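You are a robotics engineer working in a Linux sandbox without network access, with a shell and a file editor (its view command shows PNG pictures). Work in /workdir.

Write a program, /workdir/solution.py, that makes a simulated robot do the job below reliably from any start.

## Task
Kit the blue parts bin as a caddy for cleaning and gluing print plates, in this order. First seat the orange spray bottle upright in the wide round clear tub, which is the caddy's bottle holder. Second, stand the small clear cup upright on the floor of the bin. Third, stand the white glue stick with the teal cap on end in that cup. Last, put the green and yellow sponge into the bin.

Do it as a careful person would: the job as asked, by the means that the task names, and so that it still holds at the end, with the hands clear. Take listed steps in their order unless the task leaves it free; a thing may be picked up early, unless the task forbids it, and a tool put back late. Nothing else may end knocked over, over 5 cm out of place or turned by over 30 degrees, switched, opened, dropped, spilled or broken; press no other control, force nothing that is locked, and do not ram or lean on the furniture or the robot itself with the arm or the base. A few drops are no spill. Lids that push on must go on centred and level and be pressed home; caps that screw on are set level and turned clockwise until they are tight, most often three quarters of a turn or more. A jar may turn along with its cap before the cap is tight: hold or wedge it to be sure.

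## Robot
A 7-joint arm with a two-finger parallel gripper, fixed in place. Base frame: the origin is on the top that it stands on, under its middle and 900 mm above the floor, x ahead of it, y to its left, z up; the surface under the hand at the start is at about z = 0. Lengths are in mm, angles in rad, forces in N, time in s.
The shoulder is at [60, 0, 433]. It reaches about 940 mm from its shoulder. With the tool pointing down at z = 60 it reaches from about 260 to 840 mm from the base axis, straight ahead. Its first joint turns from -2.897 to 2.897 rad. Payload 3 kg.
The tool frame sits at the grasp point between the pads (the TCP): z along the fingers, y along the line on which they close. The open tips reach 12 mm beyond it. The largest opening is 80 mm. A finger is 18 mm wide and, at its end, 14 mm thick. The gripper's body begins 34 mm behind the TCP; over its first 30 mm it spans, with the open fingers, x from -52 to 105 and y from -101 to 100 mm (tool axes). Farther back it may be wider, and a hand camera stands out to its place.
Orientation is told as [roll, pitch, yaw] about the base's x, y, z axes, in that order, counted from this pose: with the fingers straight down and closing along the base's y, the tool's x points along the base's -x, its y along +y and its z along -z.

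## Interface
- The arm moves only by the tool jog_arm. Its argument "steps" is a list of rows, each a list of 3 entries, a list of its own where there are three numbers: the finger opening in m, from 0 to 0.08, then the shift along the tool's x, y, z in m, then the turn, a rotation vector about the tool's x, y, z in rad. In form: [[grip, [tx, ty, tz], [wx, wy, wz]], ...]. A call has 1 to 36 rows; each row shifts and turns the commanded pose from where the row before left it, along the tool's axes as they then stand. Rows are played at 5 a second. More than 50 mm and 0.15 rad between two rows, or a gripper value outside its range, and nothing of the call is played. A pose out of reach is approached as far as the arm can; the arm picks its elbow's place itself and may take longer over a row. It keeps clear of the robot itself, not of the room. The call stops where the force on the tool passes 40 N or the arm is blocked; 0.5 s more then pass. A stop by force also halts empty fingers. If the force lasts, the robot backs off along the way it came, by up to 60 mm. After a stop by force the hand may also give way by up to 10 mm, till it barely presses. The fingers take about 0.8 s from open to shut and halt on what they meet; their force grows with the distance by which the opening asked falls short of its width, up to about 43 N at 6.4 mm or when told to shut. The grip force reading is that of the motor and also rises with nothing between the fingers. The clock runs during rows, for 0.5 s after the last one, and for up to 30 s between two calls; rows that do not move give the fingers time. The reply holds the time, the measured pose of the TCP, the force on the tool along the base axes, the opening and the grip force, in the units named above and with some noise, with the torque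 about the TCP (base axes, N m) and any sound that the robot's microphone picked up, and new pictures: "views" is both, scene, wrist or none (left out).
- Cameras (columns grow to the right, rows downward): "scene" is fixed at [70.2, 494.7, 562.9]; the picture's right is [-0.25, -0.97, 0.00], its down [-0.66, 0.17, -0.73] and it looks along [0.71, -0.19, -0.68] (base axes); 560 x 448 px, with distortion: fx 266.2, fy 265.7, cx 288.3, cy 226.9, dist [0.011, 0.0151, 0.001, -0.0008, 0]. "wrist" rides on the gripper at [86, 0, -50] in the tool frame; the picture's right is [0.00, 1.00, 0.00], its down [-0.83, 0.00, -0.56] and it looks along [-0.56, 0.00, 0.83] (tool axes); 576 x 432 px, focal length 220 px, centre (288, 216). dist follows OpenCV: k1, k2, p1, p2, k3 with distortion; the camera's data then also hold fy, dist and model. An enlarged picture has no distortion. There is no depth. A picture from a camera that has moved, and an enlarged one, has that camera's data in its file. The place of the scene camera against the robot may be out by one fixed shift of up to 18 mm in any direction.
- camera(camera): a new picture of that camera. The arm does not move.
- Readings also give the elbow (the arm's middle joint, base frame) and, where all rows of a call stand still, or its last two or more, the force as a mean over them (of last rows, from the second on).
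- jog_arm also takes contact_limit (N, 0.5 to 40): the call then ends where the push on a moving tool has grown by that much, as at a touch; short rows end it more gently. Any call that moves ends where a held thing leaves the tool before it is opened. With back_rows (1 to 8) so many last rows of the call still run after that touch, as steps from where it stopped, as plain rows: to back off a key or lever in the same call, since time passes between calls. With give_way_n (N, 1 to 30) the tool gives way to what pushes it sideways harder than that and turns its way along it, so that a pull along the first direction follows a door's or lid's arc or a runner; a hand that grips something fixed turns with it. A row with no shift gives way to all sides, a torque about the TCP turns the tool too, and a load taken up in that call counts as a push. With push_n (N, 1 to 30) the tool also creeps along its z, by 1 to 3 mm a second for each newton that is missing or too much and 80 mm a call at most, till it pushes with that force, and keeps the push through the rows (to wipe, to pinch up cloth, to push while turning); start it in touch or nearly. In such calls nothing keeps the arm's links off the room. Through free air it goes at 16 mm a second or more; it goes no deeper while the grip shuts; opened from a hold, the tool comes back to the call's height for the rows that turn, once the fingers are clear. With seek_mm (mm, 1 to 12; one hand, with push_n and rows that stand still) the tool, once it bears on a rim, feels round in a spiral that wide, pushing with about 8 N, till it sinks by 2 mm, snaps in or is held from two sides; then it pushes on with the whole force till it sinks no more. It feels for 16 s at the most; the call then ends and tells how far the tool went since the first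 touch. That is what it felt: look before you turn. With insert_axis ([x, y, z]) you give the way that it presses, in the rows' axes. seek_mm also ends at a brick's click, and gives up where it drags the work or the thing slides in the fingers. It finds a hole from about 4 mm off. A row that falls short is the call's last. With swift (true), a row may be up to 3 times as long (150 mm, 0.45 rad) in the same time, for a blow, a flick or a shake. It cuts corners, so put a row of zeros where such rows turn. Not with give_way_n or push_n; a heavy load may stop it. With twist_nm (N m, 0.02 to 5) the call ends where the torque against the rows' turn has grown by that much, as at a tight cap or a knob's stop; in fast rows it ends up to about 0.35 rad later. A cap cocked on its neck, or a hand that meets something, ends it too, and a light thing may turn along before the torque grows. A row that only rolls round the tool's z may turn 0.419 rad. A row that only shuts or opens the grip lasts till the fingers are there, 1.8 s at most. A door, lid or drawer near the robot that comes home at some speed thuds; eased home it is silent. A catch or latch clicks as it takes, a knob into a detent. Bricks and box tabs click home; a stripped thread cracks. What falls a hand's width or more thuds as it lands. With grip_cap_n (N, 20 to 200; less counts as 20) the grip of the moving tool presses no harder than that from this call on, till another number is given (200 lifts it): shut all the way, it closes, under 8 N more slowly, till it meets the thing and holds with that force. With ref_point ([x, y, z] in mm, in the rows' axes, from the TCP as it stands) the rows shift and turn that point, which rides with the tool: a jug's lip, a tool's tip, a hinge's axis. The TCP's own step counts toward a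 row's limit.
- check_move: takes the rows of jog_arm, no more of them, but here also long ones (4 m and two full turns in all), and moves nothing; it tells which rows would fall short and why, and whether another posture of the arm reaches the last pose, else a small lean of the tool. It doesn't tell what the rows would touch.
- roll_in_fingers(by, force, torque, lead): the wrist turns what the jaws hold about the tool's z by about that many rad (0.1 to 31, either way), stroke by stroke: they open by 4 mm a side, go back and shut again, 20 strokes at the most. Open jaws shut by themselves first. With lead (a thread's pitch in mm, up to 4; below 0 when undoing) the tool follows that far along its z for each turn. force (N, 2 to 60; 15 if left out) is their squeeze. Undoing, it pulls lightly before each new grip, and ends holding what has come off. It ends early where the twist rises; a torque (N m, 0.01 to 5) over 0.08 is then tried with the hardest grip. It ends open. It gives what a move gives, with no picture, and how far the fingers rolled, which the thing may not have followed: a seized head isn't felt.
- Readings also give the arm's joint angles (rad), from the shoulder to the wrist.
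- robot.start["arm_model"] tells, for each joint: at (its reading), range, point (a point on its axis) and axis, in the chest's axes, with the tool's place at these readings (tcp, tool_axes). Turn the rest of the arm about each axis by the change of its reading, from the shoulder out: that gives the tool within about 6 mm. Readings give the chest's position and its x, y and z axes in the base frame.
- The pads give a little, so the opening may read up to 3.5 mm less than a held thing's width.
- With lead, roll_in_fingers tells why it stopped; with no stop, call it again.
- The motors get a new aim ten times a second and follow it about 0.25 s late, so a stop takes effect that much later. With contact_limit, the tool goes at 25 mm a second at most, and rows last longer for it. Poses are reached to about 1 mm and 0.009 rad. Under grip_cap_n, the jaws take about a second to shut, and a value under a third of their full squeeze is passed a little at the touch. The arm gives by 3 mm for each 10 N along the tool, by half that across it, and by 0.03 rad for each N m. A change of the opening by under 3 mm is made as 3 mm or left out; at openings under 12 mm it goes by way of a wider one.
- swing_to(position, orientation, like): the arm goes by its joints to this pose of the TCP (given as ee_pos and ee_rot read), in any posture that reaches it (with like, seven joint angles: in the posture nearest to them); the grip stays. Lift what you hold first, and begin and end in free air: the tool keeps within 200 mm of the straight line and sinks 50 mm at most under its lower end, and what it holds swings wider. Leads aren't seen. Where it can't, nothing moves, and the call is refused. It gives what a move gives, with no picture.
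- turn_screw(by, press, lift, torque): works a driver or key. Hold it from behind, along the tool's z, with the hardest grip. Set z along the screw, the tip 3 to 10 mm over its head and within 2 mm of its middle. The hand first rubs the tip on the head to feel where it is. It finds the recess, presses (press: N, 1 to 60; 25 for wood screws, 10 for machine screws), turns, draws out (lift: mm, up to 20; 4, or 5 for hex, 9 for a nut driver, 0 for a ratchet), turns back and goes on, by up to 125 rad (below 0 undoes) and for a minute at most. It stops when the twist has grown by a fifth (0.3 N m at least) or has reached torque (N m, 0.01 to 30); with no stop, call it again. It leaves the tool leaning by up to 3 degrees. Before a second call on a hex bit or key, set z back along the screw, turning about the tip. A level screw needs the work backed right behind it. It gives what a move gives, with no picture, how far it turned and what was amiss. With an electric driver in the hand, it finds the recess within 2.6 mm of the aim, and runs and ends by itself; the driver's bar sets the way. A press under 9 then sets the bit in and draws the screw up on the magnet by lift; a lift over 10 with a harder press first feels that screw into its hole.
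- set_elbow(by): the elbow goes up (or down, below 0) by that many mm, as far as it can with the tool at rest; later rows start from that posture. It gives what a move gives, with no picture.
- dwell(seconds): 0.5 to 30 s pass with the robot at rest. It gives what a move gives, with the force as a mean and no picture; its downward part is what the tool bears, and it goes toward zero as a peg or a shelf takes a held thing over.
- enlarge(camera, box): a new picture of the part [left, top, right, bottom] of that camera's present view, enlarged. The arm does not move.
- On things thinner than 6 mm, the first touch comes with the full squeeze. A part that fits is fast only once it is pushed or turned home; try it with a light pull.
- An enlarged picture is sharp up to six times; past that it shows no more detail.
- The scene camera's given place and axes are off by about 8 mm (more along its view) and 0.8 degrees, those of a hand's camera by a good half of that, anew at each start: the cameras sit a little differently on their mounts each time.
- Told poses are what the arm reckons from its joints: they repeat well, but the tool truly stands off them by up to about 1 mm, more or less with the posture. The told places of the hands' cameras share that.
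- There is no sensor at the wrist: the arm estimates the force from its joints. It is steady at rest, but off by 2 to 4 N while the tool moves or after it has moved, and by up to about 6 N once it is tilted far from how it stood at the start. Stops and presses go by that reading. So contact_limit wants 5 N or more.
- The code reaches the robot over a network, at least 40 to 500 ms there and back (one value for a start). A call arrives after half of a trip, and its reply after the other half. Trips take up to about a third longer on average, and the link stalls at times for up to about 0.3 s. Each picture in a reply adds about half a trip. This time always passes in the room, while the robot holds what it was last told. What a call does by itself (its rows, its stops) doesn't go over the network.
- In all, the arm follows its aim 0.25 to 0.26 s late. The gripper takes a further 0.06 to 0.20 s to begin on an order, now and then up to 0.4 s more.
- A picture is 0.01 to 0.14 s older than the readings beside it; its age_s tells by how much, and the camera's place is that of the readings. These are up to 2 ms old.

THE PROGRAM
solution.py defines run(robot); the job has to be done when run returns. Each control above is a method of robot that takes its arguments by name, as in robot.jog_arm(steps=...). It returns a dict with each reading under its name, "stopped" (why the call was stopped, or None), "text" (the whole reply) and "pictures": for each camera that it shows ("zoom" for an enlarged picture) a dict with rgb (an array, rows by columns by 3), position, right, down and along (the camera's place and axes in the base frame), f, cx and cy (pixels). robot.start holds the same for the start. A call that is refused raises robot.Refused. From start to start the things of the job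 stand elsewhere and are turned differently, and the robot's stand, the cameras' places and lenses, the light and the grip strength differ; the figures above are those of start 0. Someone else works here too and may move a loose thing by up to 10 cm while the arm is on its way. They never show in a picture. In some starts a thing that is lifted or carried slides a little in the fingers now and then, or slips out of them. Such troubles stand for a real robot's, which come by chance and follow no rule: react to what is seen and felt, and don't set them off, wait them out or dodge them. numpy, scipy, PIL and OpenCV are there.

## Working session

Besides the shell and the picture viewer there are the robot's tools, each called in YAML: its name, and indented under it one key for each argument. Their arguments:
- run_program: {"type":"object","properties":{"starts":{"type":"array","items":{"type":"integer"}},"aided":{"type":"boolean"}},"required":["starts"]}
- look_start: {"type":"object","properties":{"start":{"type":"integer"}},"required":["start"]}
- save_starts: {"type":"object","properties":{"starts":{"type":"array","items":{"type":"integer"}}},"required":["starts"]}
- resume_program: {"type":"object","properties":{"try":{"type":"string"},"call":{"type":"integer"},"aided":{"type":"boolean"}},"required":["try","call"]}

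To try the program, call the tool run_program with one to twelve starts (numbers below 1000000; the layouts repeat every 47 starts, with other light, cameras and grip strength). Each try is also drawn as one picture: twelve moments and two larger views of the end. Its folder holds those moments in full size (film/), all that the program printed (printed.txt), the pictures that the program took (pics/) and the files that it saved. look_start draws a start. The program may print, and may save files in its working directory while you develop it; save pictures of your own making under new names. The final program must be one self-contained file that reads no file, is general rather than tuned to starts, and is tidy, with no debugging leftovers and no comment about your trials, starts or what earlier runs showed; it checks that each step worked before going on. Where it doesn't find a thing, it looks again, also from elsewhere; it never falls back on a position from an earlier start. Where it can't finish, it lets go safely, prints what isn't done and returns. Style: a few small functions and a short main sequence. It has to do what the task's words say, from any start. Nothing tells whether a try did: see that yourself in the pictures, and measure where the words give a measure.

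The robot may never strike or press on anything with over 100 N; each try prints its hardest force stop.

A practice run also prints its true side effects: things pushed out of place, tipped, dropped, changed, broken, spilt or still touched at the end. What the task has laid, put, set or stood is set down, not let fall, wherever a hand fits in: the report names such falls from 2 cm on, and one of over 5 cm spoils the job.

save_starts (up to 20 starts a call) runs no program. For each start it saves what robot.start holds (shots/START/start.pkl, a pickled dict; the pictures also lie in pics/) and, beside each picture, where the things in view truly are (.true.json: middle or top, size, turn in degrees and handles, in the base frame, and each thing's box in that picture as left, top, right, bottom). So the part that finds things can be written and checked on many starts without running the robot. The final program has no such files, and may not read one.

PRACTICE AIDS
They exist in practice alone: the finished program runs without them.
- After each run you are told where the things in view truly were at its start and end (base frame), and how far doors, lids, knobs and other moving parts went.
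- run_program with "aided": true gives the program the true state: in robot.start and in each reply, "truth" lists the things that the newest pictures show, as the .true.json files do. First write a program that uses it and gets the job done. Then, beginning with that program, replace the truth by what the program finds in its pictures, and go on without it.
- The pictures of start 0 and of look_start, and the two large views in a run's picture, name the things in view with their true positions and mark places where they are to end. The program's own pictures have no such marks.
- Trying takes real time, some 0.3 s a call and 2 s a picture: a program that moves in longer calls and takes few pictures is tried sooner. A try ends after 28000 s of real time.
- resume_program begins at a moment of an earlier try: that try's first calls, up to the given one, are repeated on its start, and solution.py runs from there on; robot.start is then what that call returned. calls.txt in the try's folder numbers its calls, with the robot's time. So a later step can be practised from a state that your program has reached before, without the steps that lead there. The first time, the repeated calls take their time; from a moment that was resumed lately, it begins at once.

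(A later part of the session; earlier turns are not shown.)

run_program:
  starts: [1031,1032,1033,1034,1035,1036,1037,1038]

```text
start 1031: the program ran to its end; ended at 544 s after 229 calls; force stops 0; side effects: none; picture: runs/046_start1031/film.png
truly, at the start (base frame, mm): alcohol spray bottle middle [289.0, 370.0, 112.0], turned -77.0 degrees; sample tub middle [636.0, 212.0, 45.0], turned -135.0 degrees; rinsing cup middle [495.0, 587.0, 43.0], turned -175.0 degrees; sample bin top [672.0, 248.0, 4.0], turned -45.0 degrees; glue stick middle [436.0, 289.0, 49.0], turned 125.0 degrees; sponge middle [488.0, 205.0, 16.0]; parts bin middle [672.0, 248.0, 63.0], turned -45.0 degrees; squirrel figurine middle [470.0, -23.0, 28.0], turned 175.0 degrees; plastic mug middle [675.0, -94.0, 55.0], turned 165.0 degrees; printed box lid middle [552.0, 85.0, 11.0], turned -135.0 degrees; filament spool middle [495.0, -240.0, 34.0], turned -115.0 degrees; scrap tin middle [661.0, 32.0, 30.0], turned -135.0 degrees; print offcut middle [670.0, 14.0, 9.0], turned -123.0 degrees; print offcut middle [661.0, 32.0, 9.0], turned -129.0 degrees; print offcut middle [652.0, 50.0, 9.0], turned -135.0 degrees; plastic scraper middle [380.0, 62.0, 6.0], turned -135.0 degrees
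truly, at the end (base frame, mm): alcohol spray bottle middle [629.0, 222.0, 120.0], turned -75.0 degrees; sample tub middle [636.0, 212.0, 45.0], turned -135.0 degrees; rinsing cup middle [698.0, 314.0, 47.0], turned 148.0 degrees; sample bin top [672.0, 248.0, 4.0], turned -45.0 degrees; glue stick middle [698.0, 316.0, 57.0], turned 113.0 degrees; sponge middle [720.0, 259.0, 52.0]; parts bin middle [672.0, 248.0, 63.0], turned -45.0 degrees; small spray bottle trigger middle [621.0, 251.0, 188.0], turned to -0.0 degrees (shut 0.0, open 20.0); penguin figurine middle [606.0, 368.0, 27.0], turned -115.0 degrees; fox figurine middle [563.0, 327.0, 25.0], turned -145.0 degrees; gnome figurine middle [648.0, 405.0, 37.0], turned -150.0 degrees; chick figurine middle [532.0, 289.0, 20.0], turned -105.0 degrees; owl figurine middle [684.0, 446.0, 30.0], turned -125.0 degrees; printed box lid middle [552.0, 85.0, 11.0], turned -135.0 degrees; scrap tin middle [661.0, 32.0, 30.0], turned -135.0 degrees; sanding block middle [424.0, 113.0, 15.0], turned -47.0 degrees
truly, parts that move: kitchen scale tare button slides from 0 (shut) to 2 (open) mm: -0 at the start, -0 to -0 on the way, -0 at the end; small spray bottle trigger turns from 0 (shut) to 20 (open) degrees: -0 at the start, -0 to -0 on the way, -0 at the end

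start 1032: the program ran to its end; ended at 563 s after 231 calls; force stops 0; side effects: none; picture: runs/046_start1032/film.png
truly, at the start (base frame, mm): alcohol spray bottle middle [435.0, 516.0, 112.0], turned 0.0 degrees; sample tub middle [601.0, 177.0, 45.0], turned -135.0 degrees; rinsing cup middle [455.0, 354.0, 43.0], turned 109.0 degrees; sample bin top [636.0, 212.0, 4.0], turned -45.0 degrees; glue stick middle [412.0, 187.0, 49.0], turned 48.0 degrees; sponge middle [296.0, 339.0, 16.0]; parts bin middle [636.0, 212.0, 63.0], turned -45.0 degrees; small spray bottle trigger middle [404.0, 516.0, 180.0], turned to -0.0 degrees (shut 0.0, open 20.0)
truly, at the end (base frame, mm): alcohol spray bottle middle [591.0, 184.0, 120.0], turned -60.0 degrees; sample tub middle [601.0, 177.0, 45.0], turned -135.0 degrees; rinsing cup middle [663.0, 282.0, 47.0], turned 103.0 degrees; sample bin top [636.0, 212.0, 4.0], turned -45.0 degrees; glue stick middle [663.0, 283.0, 57.0], turned 52.0 degrees; sponge middle [686.0, 226.0, 52.0]; parts bin middle [636.0, 212.0, 63.0], turned -45.0 degrees; small spray bottle trigger middle [576.0, 210.0, 188.0], turned to -0.0 degrees (shut 0.0, open 20.0); penguin figurine middle [571.0, 332.0, 27.0], turned -115.0 degrees; gnome figurine middle [613.0, 370.0, 37.0], turned -150.0 degrees; fox figurine middle [528.0, 291.0, 25.0], turned -145.0 degrees; chick figurine middle [496.0, 253.0, 20.0], turned -105.0 degrees; owl figurine middle [649.0, 411.0, 30.0], turned -125.0 degrees; printed box lid middle [516.0, 50.0, 11.0], turned -135.0 degrees; print offcut middle [617.0, 14.0, 9.0], turned -135.0 degrees; scrap tin middle [626.0, -3.0, 30.0], turned -135.0 degrees
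truly, parts that move: small spray bottle trigger turns from 0 (shut) to 20 (open) degrees: -0 at the start, -0 to -0 on the way, -0 at the end

start 1033: the program ran to its end; ended at 512 s after 218 calls; force stops 0; side effects: none; picture: runs/046_start1033/film.png
truly, at the start (base frame, mm): alcohol spray bottle middle [455.0, 539.0, 112.0], turned -105.0 degrees; sample tub middle [672.0, 248.0, 45.0], turned -135.0 degrees; rinsing cup middle [641.0, 540.0, 43.0], turned 47.0 degrees; sample bin top [707.0, 283.0, 4.0], turned -45.0 degrees; glue stick middle [382.0, 371.0, 49.0], turned 127.0 degrees; sponge middle [484.0, 267.0, 16.0]; parts bin middle [707.0, 283.0, 63.0], turned -45.0 degrees; sanding block middle [460.0, 149.0, 15.0], turned -47.0 degrees; chick figurine middle [567.0, 324.0, 20.0], turned -105.0 degrees; plastic scraper middle [415.0, 97.0, 6.0], turned -135.0 degrees; printed box lid middle [587.0, 120.0, 11.0], turned -135.0 degrees; fox figurine middle [599.0, 362.0, 25.0], turned -145.0 degrees
truly, at the end (base frame, mm): alcohol spray bottle middle [665.0, 255.0, 120.0], turned -75.0 degrees; sample tub middle [672.0, 248.0, 45.0], turned -135.0 degrees; rinsing cup middle [736.0, 352.0, 47.0], turned 126.0 degrees; sample bin top [707.0, 283.0, 4.0], turned -45.0 degrees; glue stick middle [738.0, 350.0, 57.0], turned 79.0 degrees; sponge middle [760.0, 295.0, 52.0]; parts bin middle [707.0, 283.0, 63.0], turned -45.0 degrees; small spray bottle trigger middle [656.0, 285.0, 188.0], turned to -0.0 degrees (shut 0.0, open 20.0); penguin figurine middle [642.0, 403.0, 27.0], turned -115.0 degrees; fox figurine middle [599.0, 362.0, 25.0], turned -145.0 degrees; gnome figurine middle [683.0, 441.0, 37.0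], turned -150.0 degrees; chick figurine middle [567.0, 324.0, 20.0], turned -105.0 degrees; owl figurine middle [719.0, 482.0, 30.0], turned -125.0 degrees; printed box lid middle [587.0, 120.0, 11.0], turned -135.0 degrees; scrap tin middle [696.0, 67.0, 30.0], turned -135.0 degrees; sanding block middle [460.0, 149.0, 15.0], turned -47.0 degrees
truly, parts that move: kitchen scale tare button slides from 0 (shut) to 2 (open) mm: -0 at the start, -0 to -0 on the way, -0 at the end; small spray bottle trigger turns from 0 (shut) to 20 (open) degrees: -0 at the start, -0 to -0 on the way, -0 at the end

start 1034: the program ran to its end; ended at 522 s after 230 calls; force stops 0; side effects: none; picture: runs/046_start1034/film.png
truly, at the start (base frame, mm): alcohol spray bottle middle [222.0, 257.0, 112.0], turned -167.0 degrees; sample tub middle [636.0, 212.0, 45.0], turned -135.0 degrees; rinsing cup middle [434.0, 489.0, 43.0], turned 53.0 degrees; glue stick middle [385.0, 420.0, 49.0], turned -83.0 degrees; sponge middle [470.0, 206.0, 16.0]; parts bin middle [672.0, 248.0, 63.0], turned -45.0 degrees; small spray bottle trigger middle [252.0, 263.0, 180.0], turned to -0.0 degrees (shut 0.0, open 20.0)
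truly, at the end (base frame, mm): alcohol spray bottle middle [635.0, 201.0, 120.0], turned 120.0 degrees; sample tub middle [636.0, 212.0, 45.0], turned -135.0 degrees; rinsing cup middle [700.0, 319.0, 47.0], turned 28.0 degrees; sample bin top [672.0, 248.0, 4.0], turned -45.0 degrees; glue stick middle [699.0, 319.0, 57.0], turned -123.0 degrees; sponge middle [719.0, 262.0, 52.0]; parts bin middle [672.0, 248.0, 63.0], turned -45.0 degrees; small spray bottle trigger middle [650.0, 175.0, 188.0], turned to -0.0 degrees (shut 0.0, open 20.0); penguin figurine middle [606.0, 368.0, 27.0], turned -115.0 degrees; fox figurine middle [563.0, 327.0, 25.0], turned -145.0 degrees; gnome figurine middle [648.0, 405.0, 37.0], turned -150.0 degrees; chick figurine middle [532.0, 289.0, 20.0], turned -105.0 degrees; owl figurine middle [684.0, 446.0, 30.0], turned -125.0 degrees; printed box lid middle [552.0, 85.0, 11.0], turned -135.0 degrees; scrap tin middle [661.0, 32.0, 30.0], turned -135.0 degrees; print offcut middle [670.0, 14.0, 9.0], turned -123.0 degrees
truly, parts that move: small spray bottle trigger turns from 0 (shut) to 20 (open) degrees: -0 at the start, -0 to -0 on the way, -0 at the end; kitchen scale tare button slides from 0 (shut) to 2 (open) mm: -0 at the start, -0 to -0 on the way, -0 at the end

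start 1035: the program ran to its end; ended at 575 s after 232 calls; force stops 0; side effects: none; picture: runs/046_start1035/film.png
truly, at the start (base frame, mm): alcohol spray bottle middle [243.0, 316.0, 112.0], turned -142.0 degrees; sample tub middle [672.0, 248.0, 45.0], turned -135.0 degrees; rinsing cup middle [558.0, 600.0, 43.0], turned -7.0 degrees; sample bin top [707.0, 283.0, 4.0], turned -45.0 degrees; glue stick middle [267.0, 80.0, 49.0], turned -42.0 degrees; sponge middle [478.0, 282.0, 16.0]; parts bin middle [707.0, 283.0, 63.0], turned -45.0 degrees; sanding block middle [460.0, 149.0, 15.0], turned -47.0 degrees; printed box lid middle [587.0, 120.0, 11.0], turned -135.0 degrees; small spray bottle trigger middle [268.0, 335.0, 180.0], turned to -0.0 degrees (shut 0.0, open 20.0); squirrel figurine middle [505.0, 13.0, 28.0], turned 175.0 degrees; plastic scraper middle [415.0, 97.0, 6.0], turned -135.0 degrees; chick figurine middle [567.0, 324.0, 20.0], turned -105.0 degrees; scrap tin middle [696.0, 67.0, 30.0], turned -135.0 degrees; print offcut middle [696.0, 67.0, 9.0], turned -129.0 degrees; filament spool middle [775.0, -68.0, 563.0], turned -135.0 degrees
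truly, at the end (base frame, mm): alcohol spray bottle middle [673.0, 236.0, 120.0], turned 120.0 degrees; sample tub middle [672.0, 248.0, 45.0], turned -135.0 degrees; rinsing cup middle [735.0, 352.0, 47.0], turned -26.0 degrees; sample bin top [707.0, 283.0, 4.0], turned -45.0 degrees; glue stick middle [730.0, 353.0, 57.0], turned -141.0 degrees; sponge middle [760.0, 293.0, 52.0]; parts bin middle [707.0, 283.0, 63.0], turned -45.0 degrees; small spray bottle trigger middle [688.0, 210.0, 188.0], turned to -0.0 degrees (shut 0.0, open 20.0); penguin figurine middle [642.0, 403.0, 27.0], turned -115.0 degrees; gnome figurine middle [683.0, 441.0, 37.0], turned -150.0 degrees; fox figurine middle [599.0, 362.0, 25.0], turned -145.0 degrees; chick figurine middle [567.0, 324.0, 20.0], turned -105.0 degrees; owl figurine middle [719.0, 482.0, 30.0], turned -125.0 degrees; printed box lid middle [587.0, 120.0, 11.0], turned -135.0 degrees; scrap tin middle [696.0, 67.0, 30.0], turned -135.0 degrees; sanding block middle [460.0, 149.0, 15.0], turned -47.0 degrees
truly, parts that move: small spray bottle trigger turns from 0 (shut) to 20 (open) degrees: -0 at the start, -0 to -0 on the way, -0 at the end; kitchen scale tare button slides from 0 (shut) to 2 (open) mm: -0 at the start, -0 to -0 on the way, -0 at the end; green gear turns from 0 (shut) to 360 (open) degrees: -0 at the start, -0 to -0 on the way, -0 at the end; green gear turns from 0 (shut) to 360 (open) degrees: -0 at the start, -0 to -0 on the way, -0 at the end; green sun gear turns from 0 (shut) to 360 (open) degrees: 0 at the start, 0 to 0 on the way, 0 at the end; green gear turns from 0 (shut) to 360 (open) degrees: -0 at the start, -0 to -0 on the way, -0 at the end

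start 1036: the program ran to its end; ended at 764 s after 291 calls; force stops 0; side effects: none; picture: runs/046_start1036/film.png
truly, at the start (base frame, mm): alcohol spray bottle middle [403.0, 471.0, 112.0], turned -150.0 degrees; sample tub middle [778.0, 354.0, 45.0], turned -135.0 degrees; rinsing cup middle [596.0, 572.0, 43.0], turned 45.0 degrees; sample bin top [813.0, 389.0, 4.0], turned -45.0 degrees; glue stick middle [351.0, 179.0, 49.0], turned 0.0 degrees; sponge middle [586.0, 390.0, 16.0]; parts bin middle [813.0, 389.0, 63.0], turned -45.0 degrees; filament spool middle [556.0, -287.0, 563.0], turned -135.0 degrees; dryer lid middle [361.0, -219.0, 110.0], turned to -0.0 degrees (shut 0.0, open 100.0); filament spool middle [881.0, 38.0, 563.0], turned -135.0 degrees; filament spool middle [393.0, -450.0, 563.0], turned -135.0 degrees; filament spool middle [636.0, -99.0, 34.0], turned -115.0 degrees; toy sailboat middle [425.0, -51.0, 24.0], turned -125.0 degrees; cracked print middle [370.0, 2.0, 14.0], turned -155.0 degrees
truly, at the end (base frame, mm): alcohol spray bottle middle [809.0, 384.0, 120.0], turned -166.0 degrees; sample tub middle [804.0, 377.0, 45.0], turned -125.0 degrees; rinsing cup middle [705.0, 333.0, 47.0], turned 73.0 degrees; glue stick middle [706.0, 336.0, 57.0], turned -159.0 degrees; sponge middle [754.0, 298.0, 52.0]; parts bin middle [777.0, 362.0, 63.0], turned -45.0 degrees; small spray bottle trigger middle [839.0, 391.0, 188.0], turned to -0.0 degrees (shut 0.0, open 20.0); chick figurine middle [673.0, 430.0, 20.0], turned -105.0 degrees; fox figurine middle [705.0, 468.0, 25.0], turned -145.0 degrees; penguin figurine middle [748.0, 509.0, 27.0], turned -115.0 degrees; printed box lid middle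 [682.0, 216.0, 11.0], turned -135.0 degrees; scrap tin middle [803.0, 173.0, 30.0], turned -135.0 degrees; print offcut middle [793.0, 191.0, 9.0], turned -135.0 degrees; gnome figurine middle [789.0, 547.0, 37.0], turned -150.0 degrees; print offcut middle [803.0, 173.0, 9.0], turned -129.0 degrees; print offcut middle [812.0, 156.0, 9.0], turned -123.0 degrees
truly, parts that move: dryer lid turns from 0 (shut) to 100 (open) degrees: -0 at the start, -0 to -0 on the way, -0 at the end; small spray bottle trigger turns from 0 (shut) to 20 (open) degrees: -0 at the start, -0 to -0 on the way, -0 at the end; kitchen scale tare button slides from 0 (shut) to 2 (open) mm: -0 at the start, -0 to -0 on the way, -0 at the end; green sun gear turns from 0 (shut) to 360 (open) degrees: 0 at the start, 0 to 0 on the way, 0 at the end; green gear turns from 0 (shut) to 360 (open) degrees: -0 at the start, -0 to -0 on the way, -0 at the end; green gear turns from 0 (shut) to 360 (open) degrees: -0 at the start, -0 to -0 on the way, -0 at the end; green gear turns from 0 (shut) to 360 (open) degrees: -0 at the start, -0 to -0 on the way, -0 at the end; green gear turns from 0 (shut) to 360 (open) degrees: -0 at the start, -0 to -0 on the way, -0 at the end

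start 1037: the program ran to its end; ended at 750 s after 312 calls; force stops 0; side effects: none; picture: runs/046_start1037/film.png
truly, at the start (base frame, mm): alcohol spray bottle middle [347.0, -392.0, 112.0], turned 131.0 degrees; sample tub middle [283.0, -707.0, 45.0], turned 135.0 degrees; rinsing cup middle [580.0, -523.0, 43.0], turned -37.0 degrees; sample bin top [318.0, -742.0, 4.0], turned -135.0 degrees; glue stick middle [108.0, -275.0, 49.0], turned -141.0 degrees; sponge middle [303.0, -515.0, 16.0]; parts bin middle [318.0, -742.0, 63.0], turned -135.0 degrees; small spray bottle trigger middle [367.0, -415.0, 180.0], turned to -0.0 degrees (shut 0.0, open 20.0); chick figurine middle [359.0, -602.0, 20.0], turned 165.0 degrees; sanding block middle [184.0, -495.0, 15.0], turned -137.0 degrees; fox figurine middle [397.0, -634.0, 25.0], turned 125.0 degrees
truly, at the end (base frame, mm): alcohol spray bottle middle [247.0, -673.0, 120.0], turned 30.0 degrees; sample tub middle [256.0, -675.0, 45.0], turned 138.0 degrees; rinsing cup middle [361.0, -733.0, 47.0], turned -49.0 degrees; sample bin top [293.0, -704.0, 4.0], turned -135.0 degrees; glue stick middle [360.0, -733.0, 57.0], turned 138.0 degrees; sponge middle [306.0, -755.0, 52.0]; parts bin middle [293.0, -704.0, 63.0], turned -135.0 degrees; small spray bottle trigger middle [221.0, -689.0, 188.0], turned to -0.0 degrees (shut 0.0, open 20.0); fox figurine middle [397.0, -634.0, 25.0], turned 125.0 degrees; chick figurine middle [359.0, -602.0, 20.0], turned 165.0 degrees; penguin figurine middle [438.0, -677.0, 27.0], turned 155.0 degrees; gnome figurine middle [476.0, -719.0, 37.0], turned 120.0 degrees; owl figurine middle [517.0, -755.0, 30.0], turned 145.0 degrees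; printed box lid middle [145.0, -612.0, 11.0], turned 135.0 degrees; print offcut middle [120.0, -723.0, 9.0], turned 135.0 degrees; scrap tin middle [103.0, -732.0, 30.0], turned 135.0 degrees
truly, parts that move: small spray bottle trigger turns from 0 (shut) to 20 (open) degrees: -0 at the start, -0 to -0 on the way, -0 at the end; kitchen scale tare button slides from 0 (shut) to 2 (open) mm: -0 at the start, -0 to -0 on the way, -0 at the end; green gear turns from 0 (shut) to 360 (open) degrees: -0 at the start, -0 to -0 on the way, -0 at the end; green gear turns from 0 (shut) to 360 (open) degrees: -0 at the start, -0 to -0 on the way, -0 at the end; green planet carrier turns from 0 (shut) to 360 (open) degrees: 0 at the start, 0 to 0 on the way, 0 at the end; green sun gear turns from 0 (shut) to 360 (open) degrees: 0 at the start, 0 to 0 on the way, 0 at the end; green gear turns from 0 (shut) to 360 (open) degrees: -0 at the start, -0 to -0 on the way, -0 at the end; green gear turns from 0 (shut) to 360 (open) degrees: -0 at the start, -0 to -0 on the way, -0 at the end

start 1038: the program ran to its end; ended at 520 s after 225 calls; force stops 0; side effects: none; picture: runs/046_start1038/film.png
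truly, at the start (base frame, mm): alcohol spray bottle middle [210.0, 233.0, 112.0], turned 18.0 degrees; sample tub middle [636.0, 212.0, 45.0], turned -135.0 degrees; rinsing cup middle [631.0, 520.0, 43.0], turned 153.0 degrees; sample bin top [672.0, 248.0, 4.0], turned -45.0 degrees; glue stick middle [523.0, 161.0, 49.0], turned 146.0 degrees; sponge middle [469.0, 242.0, 16.0]; parts bin middle [672.0, 248.0, 63.0], turned -45.0 degrees; squirrel figurine middle [470.0, -23.0, 28.0], turned 175.0 degrees; filament spool middle [740.0, -103.0, 563.0], turned -135.0 degrees; printed box lid middle [552.0, 85.0, 11.0], turned -135.0 degrees; sanding block middle [424.0, 113.0, 15.0], turned -47.0 degrees; plastic scraper middle [380.0, 62.0, 6.0], turned -135.0 degrees; scrap tin middle [661.0, 32.0, 30.0], turned -135.0 degrees; small spray bottle trigger middle [181.0, 223.0, 180.0], turned to -0.0 degrees (shut 0.0, open 20.0); print offcut middle [652.0, 50.0, 9.0], turned -135.0 degrees; print offcut middle [661.0, 32.0, 9.0], turned -129.0 degrees
truly, at the end (base frame, mm): alcohol spray bottle middle [628.0, 213.0, 120.0], turned -60.0 degrees; sample tub middle [636.0, 212.0, 45.0], turned -135.0 degrees; rinsing cup middle [697.0, 316.0, 47.0], turned 166.0 degrees; sample bin top [672.0, 248.0, 4.0], turned -45.0 degrees; glue stick middle [700.0, 316.0, 57.0], turned -126.0 degrees; sponge middle [725.0, 256.0, 52.0]; parts bin middle [672.0, 248.0, 63.0], turned -45.0 degrees; small spray bottle trigger middle [612.0, 240.0, 188.0], turned to -0.0 degrees (shut 0.0, open 20.0); penguin figurine middle [606.0, 368.0, 27.0], turned -115.0 degrees; fox figurine middle [563.0, 327.0, 25.0], turned -145.0 degrees; gnome figurine middle [648.0, 405.0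, 37.0], turned -150.0 degrees; chick figurine middle [532.0, 289.0, 20.0], turned -105.0 degrees; owl figurine middle [684.0, 446.0, 30.0], turned -125.0 degrees; printed box lid middle [552.0, 85.0, 11.0], turned -135.0 degrees; scrap tin middle [661.0, 32.0, 30.0], turned -135.0 degrees; sanding block middle [424.0, 113.0, 15.0], turned -47.0 degrees
truly, parts that move: small spray bottle trigger turns from 0 (shut) to 20 (open) degrees: -0 at the start, -0 to -0 on the way, -0 at the end; kitchen scale tare button slides from 0 (shut) to 2 (open) mm: -0 at the start, -0 to -0 on the way, -0 at the end
```

```bash
cd /workdir && cmp solution.py dev_ctx7/solution_v3.py && echo same && wc -l solution.py && ls runs | tail -8
```

```text
same
1144 solution.py
046_start1031
046_start1032
046_start1033
046_start1034
046_start1035
046_start1036
046_start1037
046_start1038
```

run_program:
  starts: [1039,1040,1041,1042,1043,1044,1045,1046]

```text
start 1039: the program ran to its end; ended at 774 s after 377 calls; force stops 0; side effects: none; picture: runs/047_start1039/film.png
truly, at the start (base frame, mm): alcohol spray bottle middle [638.0, 69.0, 112.0], turned -169.0 degrees; sample tub middle [700.0, -300.0, 45.0], turned 180.0 degrees; rinsing cup middle [902.0, 70.0, 43.0], turned 24.0 degrees; sample bin top [750.0, -300.0, 4.0], turned -90.0 degrees; glue stick middle [271.0, -71.0, 49.0], turned 145.0 degrees; sponge middle [587.0, -125.0, 16.0]; parts bin middle [750.0, -300.0, 63.0], turned -90.0 degrees; small spray bottle trigger middle [668.0, 75.0, 180.0], turned to -0.0 degrees (shut 0.0, open 20.0); sanding block middle [480.0, -220.0, 15.0], turned -92.0 degrees; plastic scraper middle [412.0, -225.0, 6.0], turned 180.0 degrees; chick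 figurine middle [680.0, -172.0, 20.0], turned -150.0 degrees; printed box lid middle [550.0, -330.0, 11.0], turned 180.0 degrees; squirrel figurine middle [416.0, -349.0, 28.0], turned 130.0 degrees; kitchen scale tare button middle [235.0, -189.0, 19.0], slid to -0.0 (shut 0.0, open 2.0); kitchen scale middle [290.0, -275.0, 9.0], turned 180.0 degrees; fox figurine middle [729.0, -168.0, 25.0], turned 170.0 degrees
truly, at the end (base frame, mm): alcohol spray bottle middle [700.0, -289.0, 120.0], turned -120.0 degrees; sample tub middle [700.0, -300.0, 45.0], turned 180.0 degrees; rinsing cup middle [820.0, -271.0, 47.0], turned -158.0 degrees; sample bin top [750.0, -300.0, 4.0], turned -90.0 degrees; glue stick middle [819.0, -269.0, 57.0], turned 59.0 degrees; sponge middle [793.0, -332.0, 52.0]; parts bin middle [750.0, -300.0, 63.0], turned -90.0 degrees; small spray bottle trigger middle [716.0, -262.0, 188.0], turned to -0.0 degrees (shut 0.0, open 20.0); penguin figurine middle [789.0, -169.0, 27.0], turned -160.0 degrees; fox figurine middle [729.0, -168.0, 25.0], turned 170.0 degrees; gnome figurine middle [845.0, -172.0, 37.0], turned 165.0 degrees; chick figurine middle [680.0, -172.0, 20.0], turned -150.0 degrees; owl figurine middle [899.0, -168.0, 30.0], turned -170.0 degrees; printed box lid middle [550.0, -330.0, 11.0], turned 180.0 degrees; print offcut middle [596.0, -426.0, 9.0], turned 180.0 degrees; scrap tin middle [590.0, -445.0, 30.0], turned 180.0 degrees
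truly, parts that move: small spray bottle trigger turns from 0 (shut) to 20 (open) degrees: -0 at the start, -0 to -0 on the way, -0 at the end; kitchen scale tare button slides from 0 (shut) to 2 (open) mm: -0 at the start, -0 to -0 on the way, -0 at the end; green sun gear turns from 0 (shut) to 360 (open) degrees: 0 at the start, 0 to 0 on the way, 0 at the end; green planet carrier turns from 0 (shut) to 360 (open) degrees: 0 at the start, 0 to 0 on the way, 0 at the end; green gear turns from 0 (shut) to 360 (open) degrees: -0 at the start, -0 to -0 on the way, -0 at the end; green gear turns from 0 (shut) to 360 (open) degrees: -0 at the start, -0 to -0 on the way, -0 at the end; green gear turns from 0 (shut) to 360 (open) degrees: -0 at the start, -0 to -0 on the way, -0 at the end; green gear turns from 0 (shut) to 360 (open) degrees: -0 at the start, -0 to -0 on the way, -0 at the end

start 1040: the program ran to its end; ended at 626 s after 267 calls; force stops 0; side effects: none; picture: runs/047_start1040/film.png
truly, at the start (base frame, mm): alcohol spray bottle middle [351.0, 45.0, 112.0], turned -70.0 degrees; sample tub middle [550.0, -300.0, 45.0], turned 180.0 degrees; rinsing cup middle [698.0, 7.0, 43.0], turned 174.0 degrees; sample bin top [600.0, -300.0, 4.0], turned -90.0 degrees; glue stick middle [272.0, -77.0, 49.0], turned 168.0 degrees; sponge middle [438.0, -150.0, 16.0]; parts bin middle [600.0, -300.0, 63.0], turned -90.0 degrees; small spray bottle trigger middle [341.0, 74.0, 180.0], turned to -0.0 degrees (shut 0.0, open 20.0)
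truly, at the end (base frame, mm): alcohol spray bottle middle [550.0, -289.0, 120.0], turned -105.0 degrees; sample tub middle [550.0, -300.0, 45.0], turned 180.0 degrees; rinsing cup middle [669.0, -273.0, 47.0], turned 150.0 degrees; sample bin top [600.0, -300.0, 4.0], turned -90.0 degrees; glue stick middle [671.0, -269.0, 57.0], turned 29.0 degrees; sponge middle [642.0, -331.0, 52.0]; parts bin middle [600.0, -300.0, 63.0], turned -90.0 degrees; small spray bottle trigger middle [558.0, -259.0, 188.0], turned to -0.0 degrees (shut 0.0, open 20.0); penguin figurine middle [639.0, -169.0, 27.0], turned -160.0 degrees; gnome figurine middle [695.0, -172.0, 37.0], turned 165.0 degrees; fox figurine middle [579.0, -168.0, 25.0], turned 170.0 degrees; chick figurine middle [530.0, -172.0, 20.0], turned -150.0 degrees; owl figurine middle [749.0, -168.0, 30.0], turned -170.0 degrees; printed box lid middle [400.0, -330.0, 11.0], turned 180.0 degrees; print offcut middle [446.0, -426.0, 9.0], turned 180.0 degrees; scrap tin middle [440.0, -445.0, 30.0], turned 180.0 degrees
truly, parts that move: small spray bottle trigger turns from 0 (shut) to 20 (open) degrees: -0 at the start, -0 to -0 on the way, -0 at the end; kitchen scale tare button slides from 0 (shut) to 2 (open) mm: -0 at the start, -0 to -0 on the way, -0 at the end

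start 1041: the program ran to its end; ended at 550 s after 231 calls; force stops 0; side effects: none; picture: runs/047_start1041/film.png
truly, at the start (base frame, mm): alcohol spray bottle middle [463.0, 55.0, 112.0], turned 22.0 degrees; sample tub middle [650.0, -300.0, 45.0], turned 180.0 degrees; rinsing cup middle [644.0, -42.0, 43.0], turned -145.0 degrees; sample bin top [700.0, -300.0, 4.0], turned -90.0 degrees; glue stick middle [299.0, -19.0, 49.0], turned 5.0 degrees; sponge middle [522.0, -212.0, 16.0]; parts bin middle [700.0, -300.0, 63.0], turned -90.0 degrees; small spray bottle trigger middle [435.0, 43.0, 180.0], turned to -0.0 degrees (shut 0.0, open 20.0)
truly, at the end (base frame, mm): alcohol spray bottle middle [643.0, -304.0, 120.0], turned 60.0 degrees; sample tub middle [650.0, -300.0, 45.0], turned 180.0 degrees; rinsing cup middle [766.0, -272.0, 47.0], turned -168.0 degrees; sample bin top [700.0, -300.0, 4.0], turned -90.0 degrees; glue stick middle [765.0, -274.0, 57.0], turned -159.0 degrees; sponge middle [742.0, -332.0, 52.0]; parts bin middle [700.0, -300.0, 63.0], turned -90.0 degrees; small spray bottle trigger middle [627.0, -330.0, 188.0], turned to -0.0 degrees (shut 0.0, open 20.0); penguin figurine middle [739.0, -169.0, 27.0], turned -160.0 degrees; gnome figurine middle [795.0, -172.0, 37.0], turned 165.0 degrees; fox figurine middle [679.0, -168.0, 25.0], turned 170.0 degrees; chick figurine middle [630.0, -172.0, 20.0], turned -150.0 degrees; owl figurine middle [849.0, -168.0, 30.0], turned -170.0 degrees; printed box lid middle [500.0, -330.0, 11.0], turned 180.0 degrees; print offcut middle [546.0, -426.0, 9.0], turned 180.0 degrees; scrap tin middle [540.0, -445.0, 30.0], turned 180.0 degrees
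truly, parts that move: small spray bottle trigger turns from 0 (shut) to 20 (open) degrees: -0 at the start, -0 to -0 on the way, -0 at the end; kitchen scale tare button slides from 0 (shut) to 2 (open) mm: -0 at the start, -0 to -0 on the way, -0 at the end; green gear turns from 0 (shut) to 360 (open) degrees: -0 at the start, -0 to -0 on the way, -0 at the end; green gear turns from 0 (shut) to 360 (open) degrees: -0 at the start, -0 to -0 on the way, -0 at the end; green gear turns from 0 (shut) to 360 (open) degrees: -0 at the start, -0 to -0 on the way, -0 at the end; green sun gear turns from 0 (shut) to 360 (open) degrees: 0 at the start, 0 to 0 on the way, 0 at the end

start 1042: the program ran to its end; ended at 532 s after 228 calls; force stops 0; side effects: none; picture: runs/047_start1042/film.png
truly, at the start (base frame, mm): alcohol spray bottle middle [420.0, 341.0, 112.0], turned 164.0 degrees; sample tub middle [636.0, 212.0, 45.0], turned -135.0 degrees; rinsing cup middle [540.0, 442.0, 43.0], turned -123.0 degrees; sample bin top [672.0, 247.0, 4.0], turned -45.0 degrees; glue stick middle [301.0, 306.0, 49.0], turned 65.0 degrees; sponge middle [488.0, 205.0, 16.0]; parts bin middle [672.0, 247.0, 63.0], turned -45.0 degrees; small spray bottle trigger middle [449.0, 333.0, 180.0], turned to -0.0 degrees (shut 0.0, open 20.0); filament spool middle [740.0, -103.0, 563.0], turned -135.0 degrees; sanding block middle [424.0, 113.0, 15.0], turned -47.0 degrees; printed box lid middle [552.0, 85.0, 11.0], turned -135.0 degrees; squirrel figurine middle [470.0, -23.0, 28.0], turned 175.0 degrees; plastic scraper middle [380.0, 62.0, 6.0], turned -135.0 degrees; scrap tin middle [661.0, 32.0, 30.0], turned -135.0 degrees; chick figurine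 middle [532.0, 289.0, 20.0], turned -105.0 degrees; print offcut middle [661.0, 32.0, 9.0], turned -129.0 degrees
truly, at the end (base frame, mm): alcohol spray bottle middle [636.0, 201.0, 120.0], turned 120.0 degrees; sample tub middle [636.0, 212.0, 45.0], turned -135.0 degrees; rinsing cup middle [699.0, 315.0, 47.0], turned -118.0 degrees; sample bin top [672.0, 247.0, 4.0], turned -45.0 degrees; glue stick middle [700.0, 316.0, 57.0], turned 26.0 degrees; sponge middle [724.0, 254.0, 52.0]; parts bin middle [672.0, 247.0, 63.0], turned -45.0 degrees; small spray bottle trigger middle [651.0, 175.0, 188.0], turned to -0.0 degrees (shut 0.0, open 20.0); penguin figurine middle [607.0, 368.0, 27.0], turned -115.0 degrees; gnome figurine middle [648.0, 405.0, 37.0], turned -150.0 degrees; fox figurine middle [564.0, 327.0, 25.0], turned -145.0 degrees; chick figurine middle [532.0, 289.0, 20.0], turned -105.0 degrees; owl figurine middle [684.0, 446.0, 30.0], turned -125.0 degrees; printed box lid middle [552.0, 85.0, 11.0], turned -135.0 degrees; scrap tin middle [661.0, 32.0, 30.0], turned -135.0 degrees; print offcut middle [670.0, 14.0, 9.0], turned -123.0 degrees
truly, parts that move: small spray bottle trigger turns from 0 (shut) to 20 (open) degrees: -0 at the start, -0 to -0 on the way, -0 at the end; kitchen scale tare button slides from 0 (shut) to 2 (open) mm: -0 at the start, -0 to -0 on the way, -0 at the end

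start 1043: the program ran to its end; ended at 554 s after 232 calls; force stops 0; side effects: none; picture: runs/047_start1043/film.png
truly, at the start (base frame, mm): alcohol spray bottle middle [540.0, 428.0, 112.0], turned 8.0 degrees; sample tub middle [636.0, 212.0, 45.0], turned -135.0 degrees; rinsing cup middle [485.0, 546.0, 43.0], turned -8.0 degrees; sample bin top [672.0, 248.0, 4.0], turned -45.0 degrees; glue stick middle [271.0, 216.0, 49.0], turned -99.0 degrees; sponge middle [433.0, 262.0, 16.0]; parts bin middle [672.0, 248.0, 63.0], turned -45.0 degrees; squirrel figurine middle [470.0, -23.0, 28.0], turned 175.0 degrees; sanding block middle [424.0, 113.0, 15.0], turned -47.0 degrees; plastic scraper middle [380.0, 62.0, 6.0], turned -135.0 degrees; printed box lid middle [552.0, 85.0, 11.0], turned -135.0 degrees; filament spool middle [740.0, -103.0, 563.0], turned -135.0 degrees; kitchen scale middle [329.0, -60.0, 9.0], turned -135.0 degrees; scrap tin middle [661.0, 32.0, 30.0], turned -135.0 degrees; plastic mug middle [675.0, -94.0, 55.0], turned 165.0 degrees; print offcut middle [661.0, 32.0, 9.0], turned -129.0 degrees
truly, at the end (base frame, mm): alcohol spray bottle middle [629.0, 218.0, 120.0], turned -60.0 degrees; sample tub middle [636.0, 212.0, 45.0], turned -135.0 degrees; rinsing cup middle [699.0, 318.0, 47.0], turned -30.0 degrees; sample bin top [672.0, 248.0, 4.0], turned -45.0 degrees; glue stick middle [698.0, 317.0, 57.0], turned -136.0 degrees; sponge middle [723.0, 260.0, 52.0]; parts bin middle [672.0, 248.0, 63.0], turned -45.0 degrees; small spray bottle trigger middle [614.0, 245.0, 188.0], turned to -0.0 degrees (shut 0.0, open 20.0); penguin figurine middle [606.0, 368.0, 27.0], turned -115.0 degrees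; gnome figurine middle [648.0, 405.0, 37.0], turned -150.0 degrees; fox figurine middle [563.0, 327.0, 25.0], turned -145.0 degrees; chick figurine middle [532.0, 289.0, 20.0], turned -105.0 degrees; owl figurine middle [684.0, 446.0, 30.0], turned -125.0 degrees; printed box lid middle [552.0, 85.0, 11.0], turned -135.0 degrees; scrap tin middle [661.0, 32.0, 30.0], turned -135.0 degrees; print offcut middle [670.0, 14.0, 9.0], turned -123.0 degrees
truly, parts that move: small spray bottle trigger turns from 0 (shut) to 20 (open) degrees: -0 at the start, -0 to -0 on the way, -0 at the end; kitchen scale tare button slides from 0 (shut) to 2 (open) mm: -0 at the start, -0 to -0 on the way, -0 at the end

start 1044: the program ran to its end; ended at 548 s after 230 calls; force stops 0; side effects: none; picture: runs/047_start1044/film.png
truly, at the start (base frame, mm): alcohol spray bottle middle [279.0, 188.0, 112.0], turned -112.0 degrees; sample tub middle [636.0, 212.0, 45.0], turned -135.0 degrees; rinsing cup middle [488.0, 515.0, 43.0], turned 106.0 degrees; glue stick middle [233.0, 245.0, 49.0], turned 53.0 degrees; sponge middle [437.0, 255.0, 16.0]; parts bin middle [672.0, 248.0, 63.0], turned -45.0 degrees; small spray bottle trigger middle [290.0, 216.0, 180.0], turned to -0.0 degrees (shut 0.0, open 20.0)
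truly, at the end (base frame, mm): alcohol spray bottle middle [628.0, 220.0, 120.0], turned -75.0 degrees; sample tub middle [636.0, 212.0, 45.0], turned -135.0 degrees; rinsing cup middle [698.0, 317.0, 47.0], turned 76.0 degrees; sample bin top [672.0, 248.0, 4.0], turned -45.0 degrees; glue stick middle [698.0, 316.0, 57.0], turned -26.0 degrees; sponge middle [721.0, 259.0, 52.0]; parts bin middle [672.0, 248.0, 63.0], turned -45.0 degrees; small spray bottle trigger middle [620.0, 250.0, 188.0], turned to -0.0 degrees (shut 0.0, open 20.0); penguin figurine middle [606.0, 368.0, 27.0], turned -115.0 degrees; fox figurine middle [563.0, 327.0, 25.0], turned -145.0 degrees; gnome figurine middle [648.0, 405.0, 37.0], turned -150.0 degrees; chick figurine middle [532.0, 289.0, 20.0], turned -105.0 degrees; owl figurine middle [684.0, 446.0, 30.0], turned -125.0 degrees; printed box lid middle [552.0, 85.0, 11.0], turned -135.0 degrees; scrap tin middle [661.0, 32.0, 30.0], turned -135.0 degrees; print offcut middle [670.0, 14.0, 9.0], turned -123.0 degrees
truly, parts that move: small spray bottle trigger turns from 0 (shut) to 20 (open) degrees: -0 at the start, -0 to -0 on the way, -0 at the end; kitchen scale tare button slides from 0 (shut) to 2 (open) mm: -0 at the start, -0 to -0 on the way, -0 at the end

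start 1045: the program ran to its end; ended at 590 s after 246 calls; force stops 0; side effects: none; picture: runs/047_start1045/film.png
truly, at the start (base frame, mm): alcohol spray bottle middle [604.0, 57.0, 112.0], turned -26.0 degrees; sample tub middle [700.0, -300.0, 45.0], turned 180.0 degrees; rinsing cup middle [917.0, -57.0, 43.0], turned -136.0 degrees; glue stick middle [268.0, -116.0, 49.0], turned 92.0 degrees; sponge middle [469.0, -99.0, 16.0]; parts bin middle [750.0, -300.0, 63.0], turned -90.0 degrees; small spray bottle trigger middle [577.0, 70.0, 180.0], turned to -0.0 degrees (shut 0.0, open 20.0); sanding block middle [480.0, -220.0, 15.0], turned -92.0 degrees; chick figurine middle [680.0, -172.0, 20.0], turned -150.0 degrees; plastic scraper middle [412.0, -225.0, 6.0], turned 180.0 degrees
truly, at the end (base frame, mm): alcohol spray bottle middle [698.0, -286.0, 120.0], turned -98.0 degrees; sample tub middle [700.0, -300.0, 45.0], turned -180.0 degrees; rinsing cup middle [819.0, -271.0, 47.0], turned -133.0 degrees; sample bin top [750.0, -300.0, 4.0], turned -90.0 degrees; glue stick middle [821.0, -272.0, 57.0], turned -38.0 degrees; sponge middle [794.0, -327.0, 52.0]; parts bin middle [750.0, -300.0, 63.0], turned -90.0 degrees; small spray bottle trigger middle [702.0, -256.0, 188.0], turned to -0.0 degrees (shut 0.0, open 20.0); penguin figurine middle [789.0, -169.0, 27.0], turned -160.0 degrees; gnome figurine middle [845.0, -172.0, 37.0], turned 165.0 degrees; fox figurine middle [729.0, -168.0, 25.0], turned 170.0 degrees; chick figurine middle [680.0, -172.0, 20.0], turned -150.0 degrees; owl figurine middle [899.0, -168.0, 30.0], turned -170.0 degrees; printed box lid middle [550.0, -330.0, 11.0], turned 180.0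 degrees; scrap tin middle [590.0, -445.0, 30.0], turned 180.0 degrees; sanding block middle [480.0, -220.0, 15.0], turned -92.0 degrees
truly, parts that move: small spray bottle trigger turns from 0 (shut) to 20 (open) degrees: -0 at the start, -0 to -0 on the way, -0 at the end; kitchen scale tare button slides from 0 (shut) to 2 (open) mm: -0 at the start, -0 to -0 on the way, -0 at the end; dryer heat dial turns from -45 (shut) to 45 (open) degrees: -45 at the start, -45 to -45 on the way, -45 at the end; dryer lid turns from 0 (shut) to 100 (open) degrees: -0 at the start, -0 to -0 on the way, -0 at the end; green gear turns from 0 (shut) to 360 (open) degrees: -0 at the start, -0 to -0 on the way, -0 at the end; green gear turns from 0 (shut) to 360 (open) degrees: -0 at the start, -0 to -0 on the way, -0 at the end; green planet carrier turns from 0 (shut) to 360 (open) degrees: 0 at the start, 0 to 0 on the way, 0 at the end

start 1046: the program ran to its end; ended at 599 s after 255 calls; force stops 0; side effects: none; picture: runs/047_start1046/film.png
truly, at the start (base frame, mm): alcohol spray bottle middle [515.0, -1.0, 112.0], turned 59.0 degrees; sample tub middle [600.0, -300.0, 45.0], turned -180.0 degrees; rinsing cup middle [645.0, 35.0, 43.0], turned 54.0 degrees; sample bin top [650.0, -300.0, 4.0], turned -90.0 degrees; glue stick middle [305.0, -19.0, 49.0], turned -125.0 degrees; sponge middle [490.0, -200.0, 16.0]; parts bin middle [650.0, -300.0, 63.0], turned -90.0 degrees; small spray bottle trigger middle [499.0, -27.0, 180.0], turned to -0.0 degrees (shut 0.0, open 20.0); sanding block middle [380.0, -220.0, 15.0], turned -92.0 degrees; chick figurine middle [580.0, -172.0, 20.0], turned -150.0 degrees; filament spool middle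 [450.0, -596.0, 563.0], turned -180.0 degrees; printed box lid middle [450.0, -330.0, 11.0], turned -180.0 degrees
truly, at the end (base frame, mm): alcohol spray bottle middle [591.0, -304.0, 120.0], turned 60.0 degrees; sample tub middle [600.0, -300.0, 45.0], turned -180.0 degrees; rinsing cup middle [715.0, -269.0, 47.0], turned 39.0 degrees; sample bin top [650.0, -300.0, 4.0], turned -90.0 degrees; glue stick middle [711.0, -268.0, 57.0], turned 83.0 degrees; sponge middle [694.0, -332.0, 52.0]; parts bin middle [650.0, -300.0, 63.0], turned -90.0 degrees; small spray bottle trigger middle [576.0, -331.0, 188.0], turned to -0.0 degrees (shut 0.0, open 20.0); penguin figurine middle [689.0, -169.0, 27.0], turned -160.0 degrees; gnome figurine middle [745.0, -172.0, 37.0], turned 165.0 degrees; fox figurine middle [629.0, -167.0, 25.0], turned 170.0 degrees; chick figurine middle [580.0, -172.0, 20.0], turned -150.0 degrees; owl figurine middle [799.0, -168.0, 30.0], turned -170.0 degrees; printed box lid middle [450.0, -330.0, 11.0], turned -180.0 degrees; scrap tin middle [490.0, -445.0, 30.0], turned -180.0 degrees; sanding block middle [380.0, -220.0, 15.0], turned -92.0 degrees
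truly, parts that move: small spray bottle trigger turns from 0 (shut) to 20 (open) degrees: -0 at the start, -0 to -0 on the way, -0 at the end; kitchen scale tare button slides from 0 (shut) to 2 (open) mm: -0 at the start, -0 to -0 on the way, -0 at the end
```

View /workdir/runs/047_start1039/film.png

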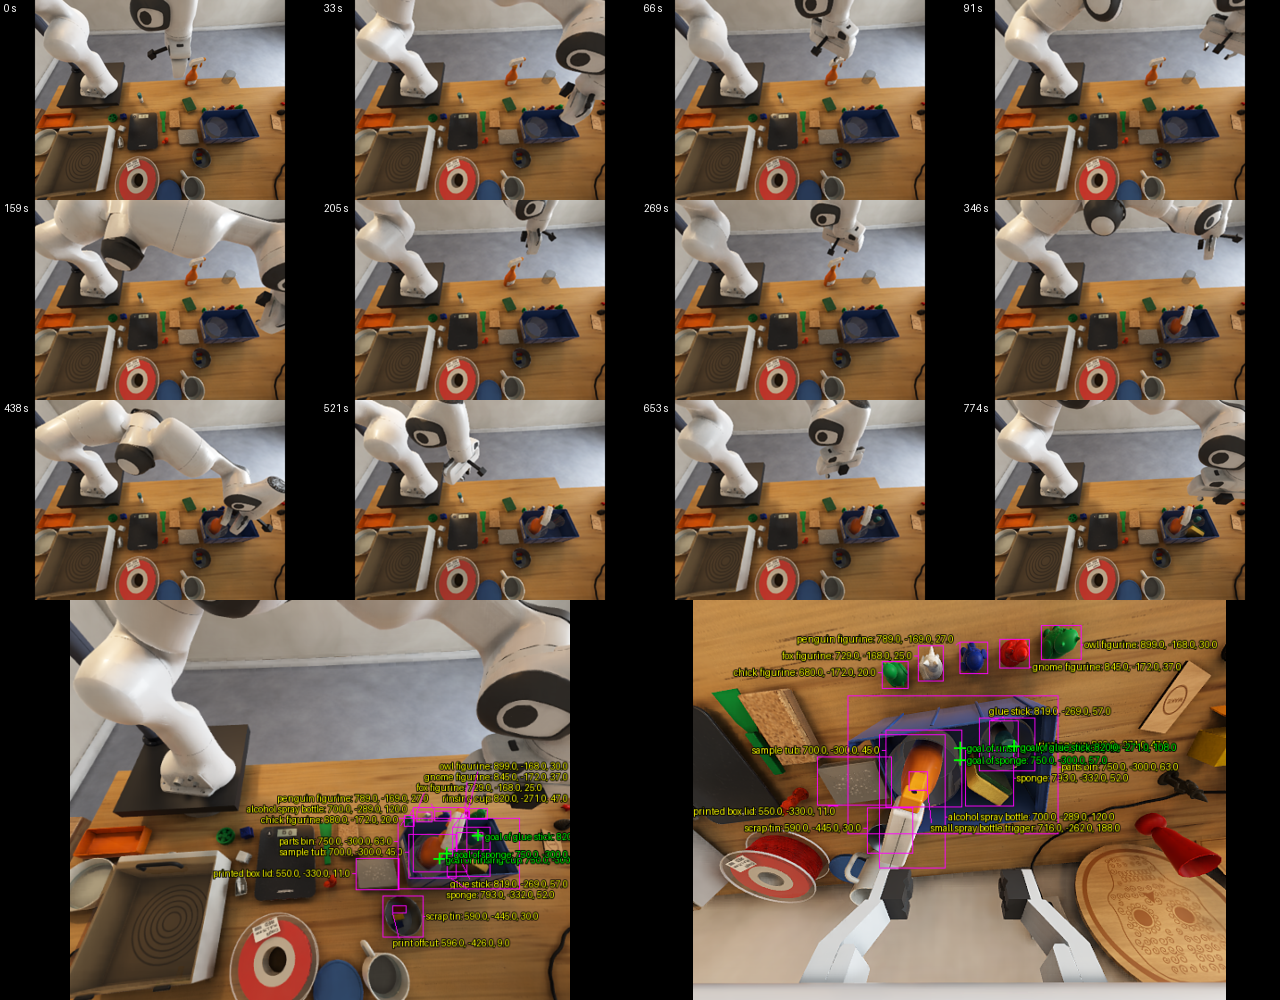

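```bash
cd /workdir && for d in runs/047_start*; do echo "$d: $(wc -c < $d/printed.txt) bytes printed"; done
```

```text
runs/047_start1039: 0 bytes printed
runs/047_start1040: 0 bytes printed
runs/047_start1041: 0 bytes printed
runs/047_start1042: 0 bytes printed
runs/047_start1043: 0 bytes printed
runs/047_start1044: 0 bytes printed
runs/047_start1045: 0 bytes printed
runs/047_start1046: 0 bytes printed
```

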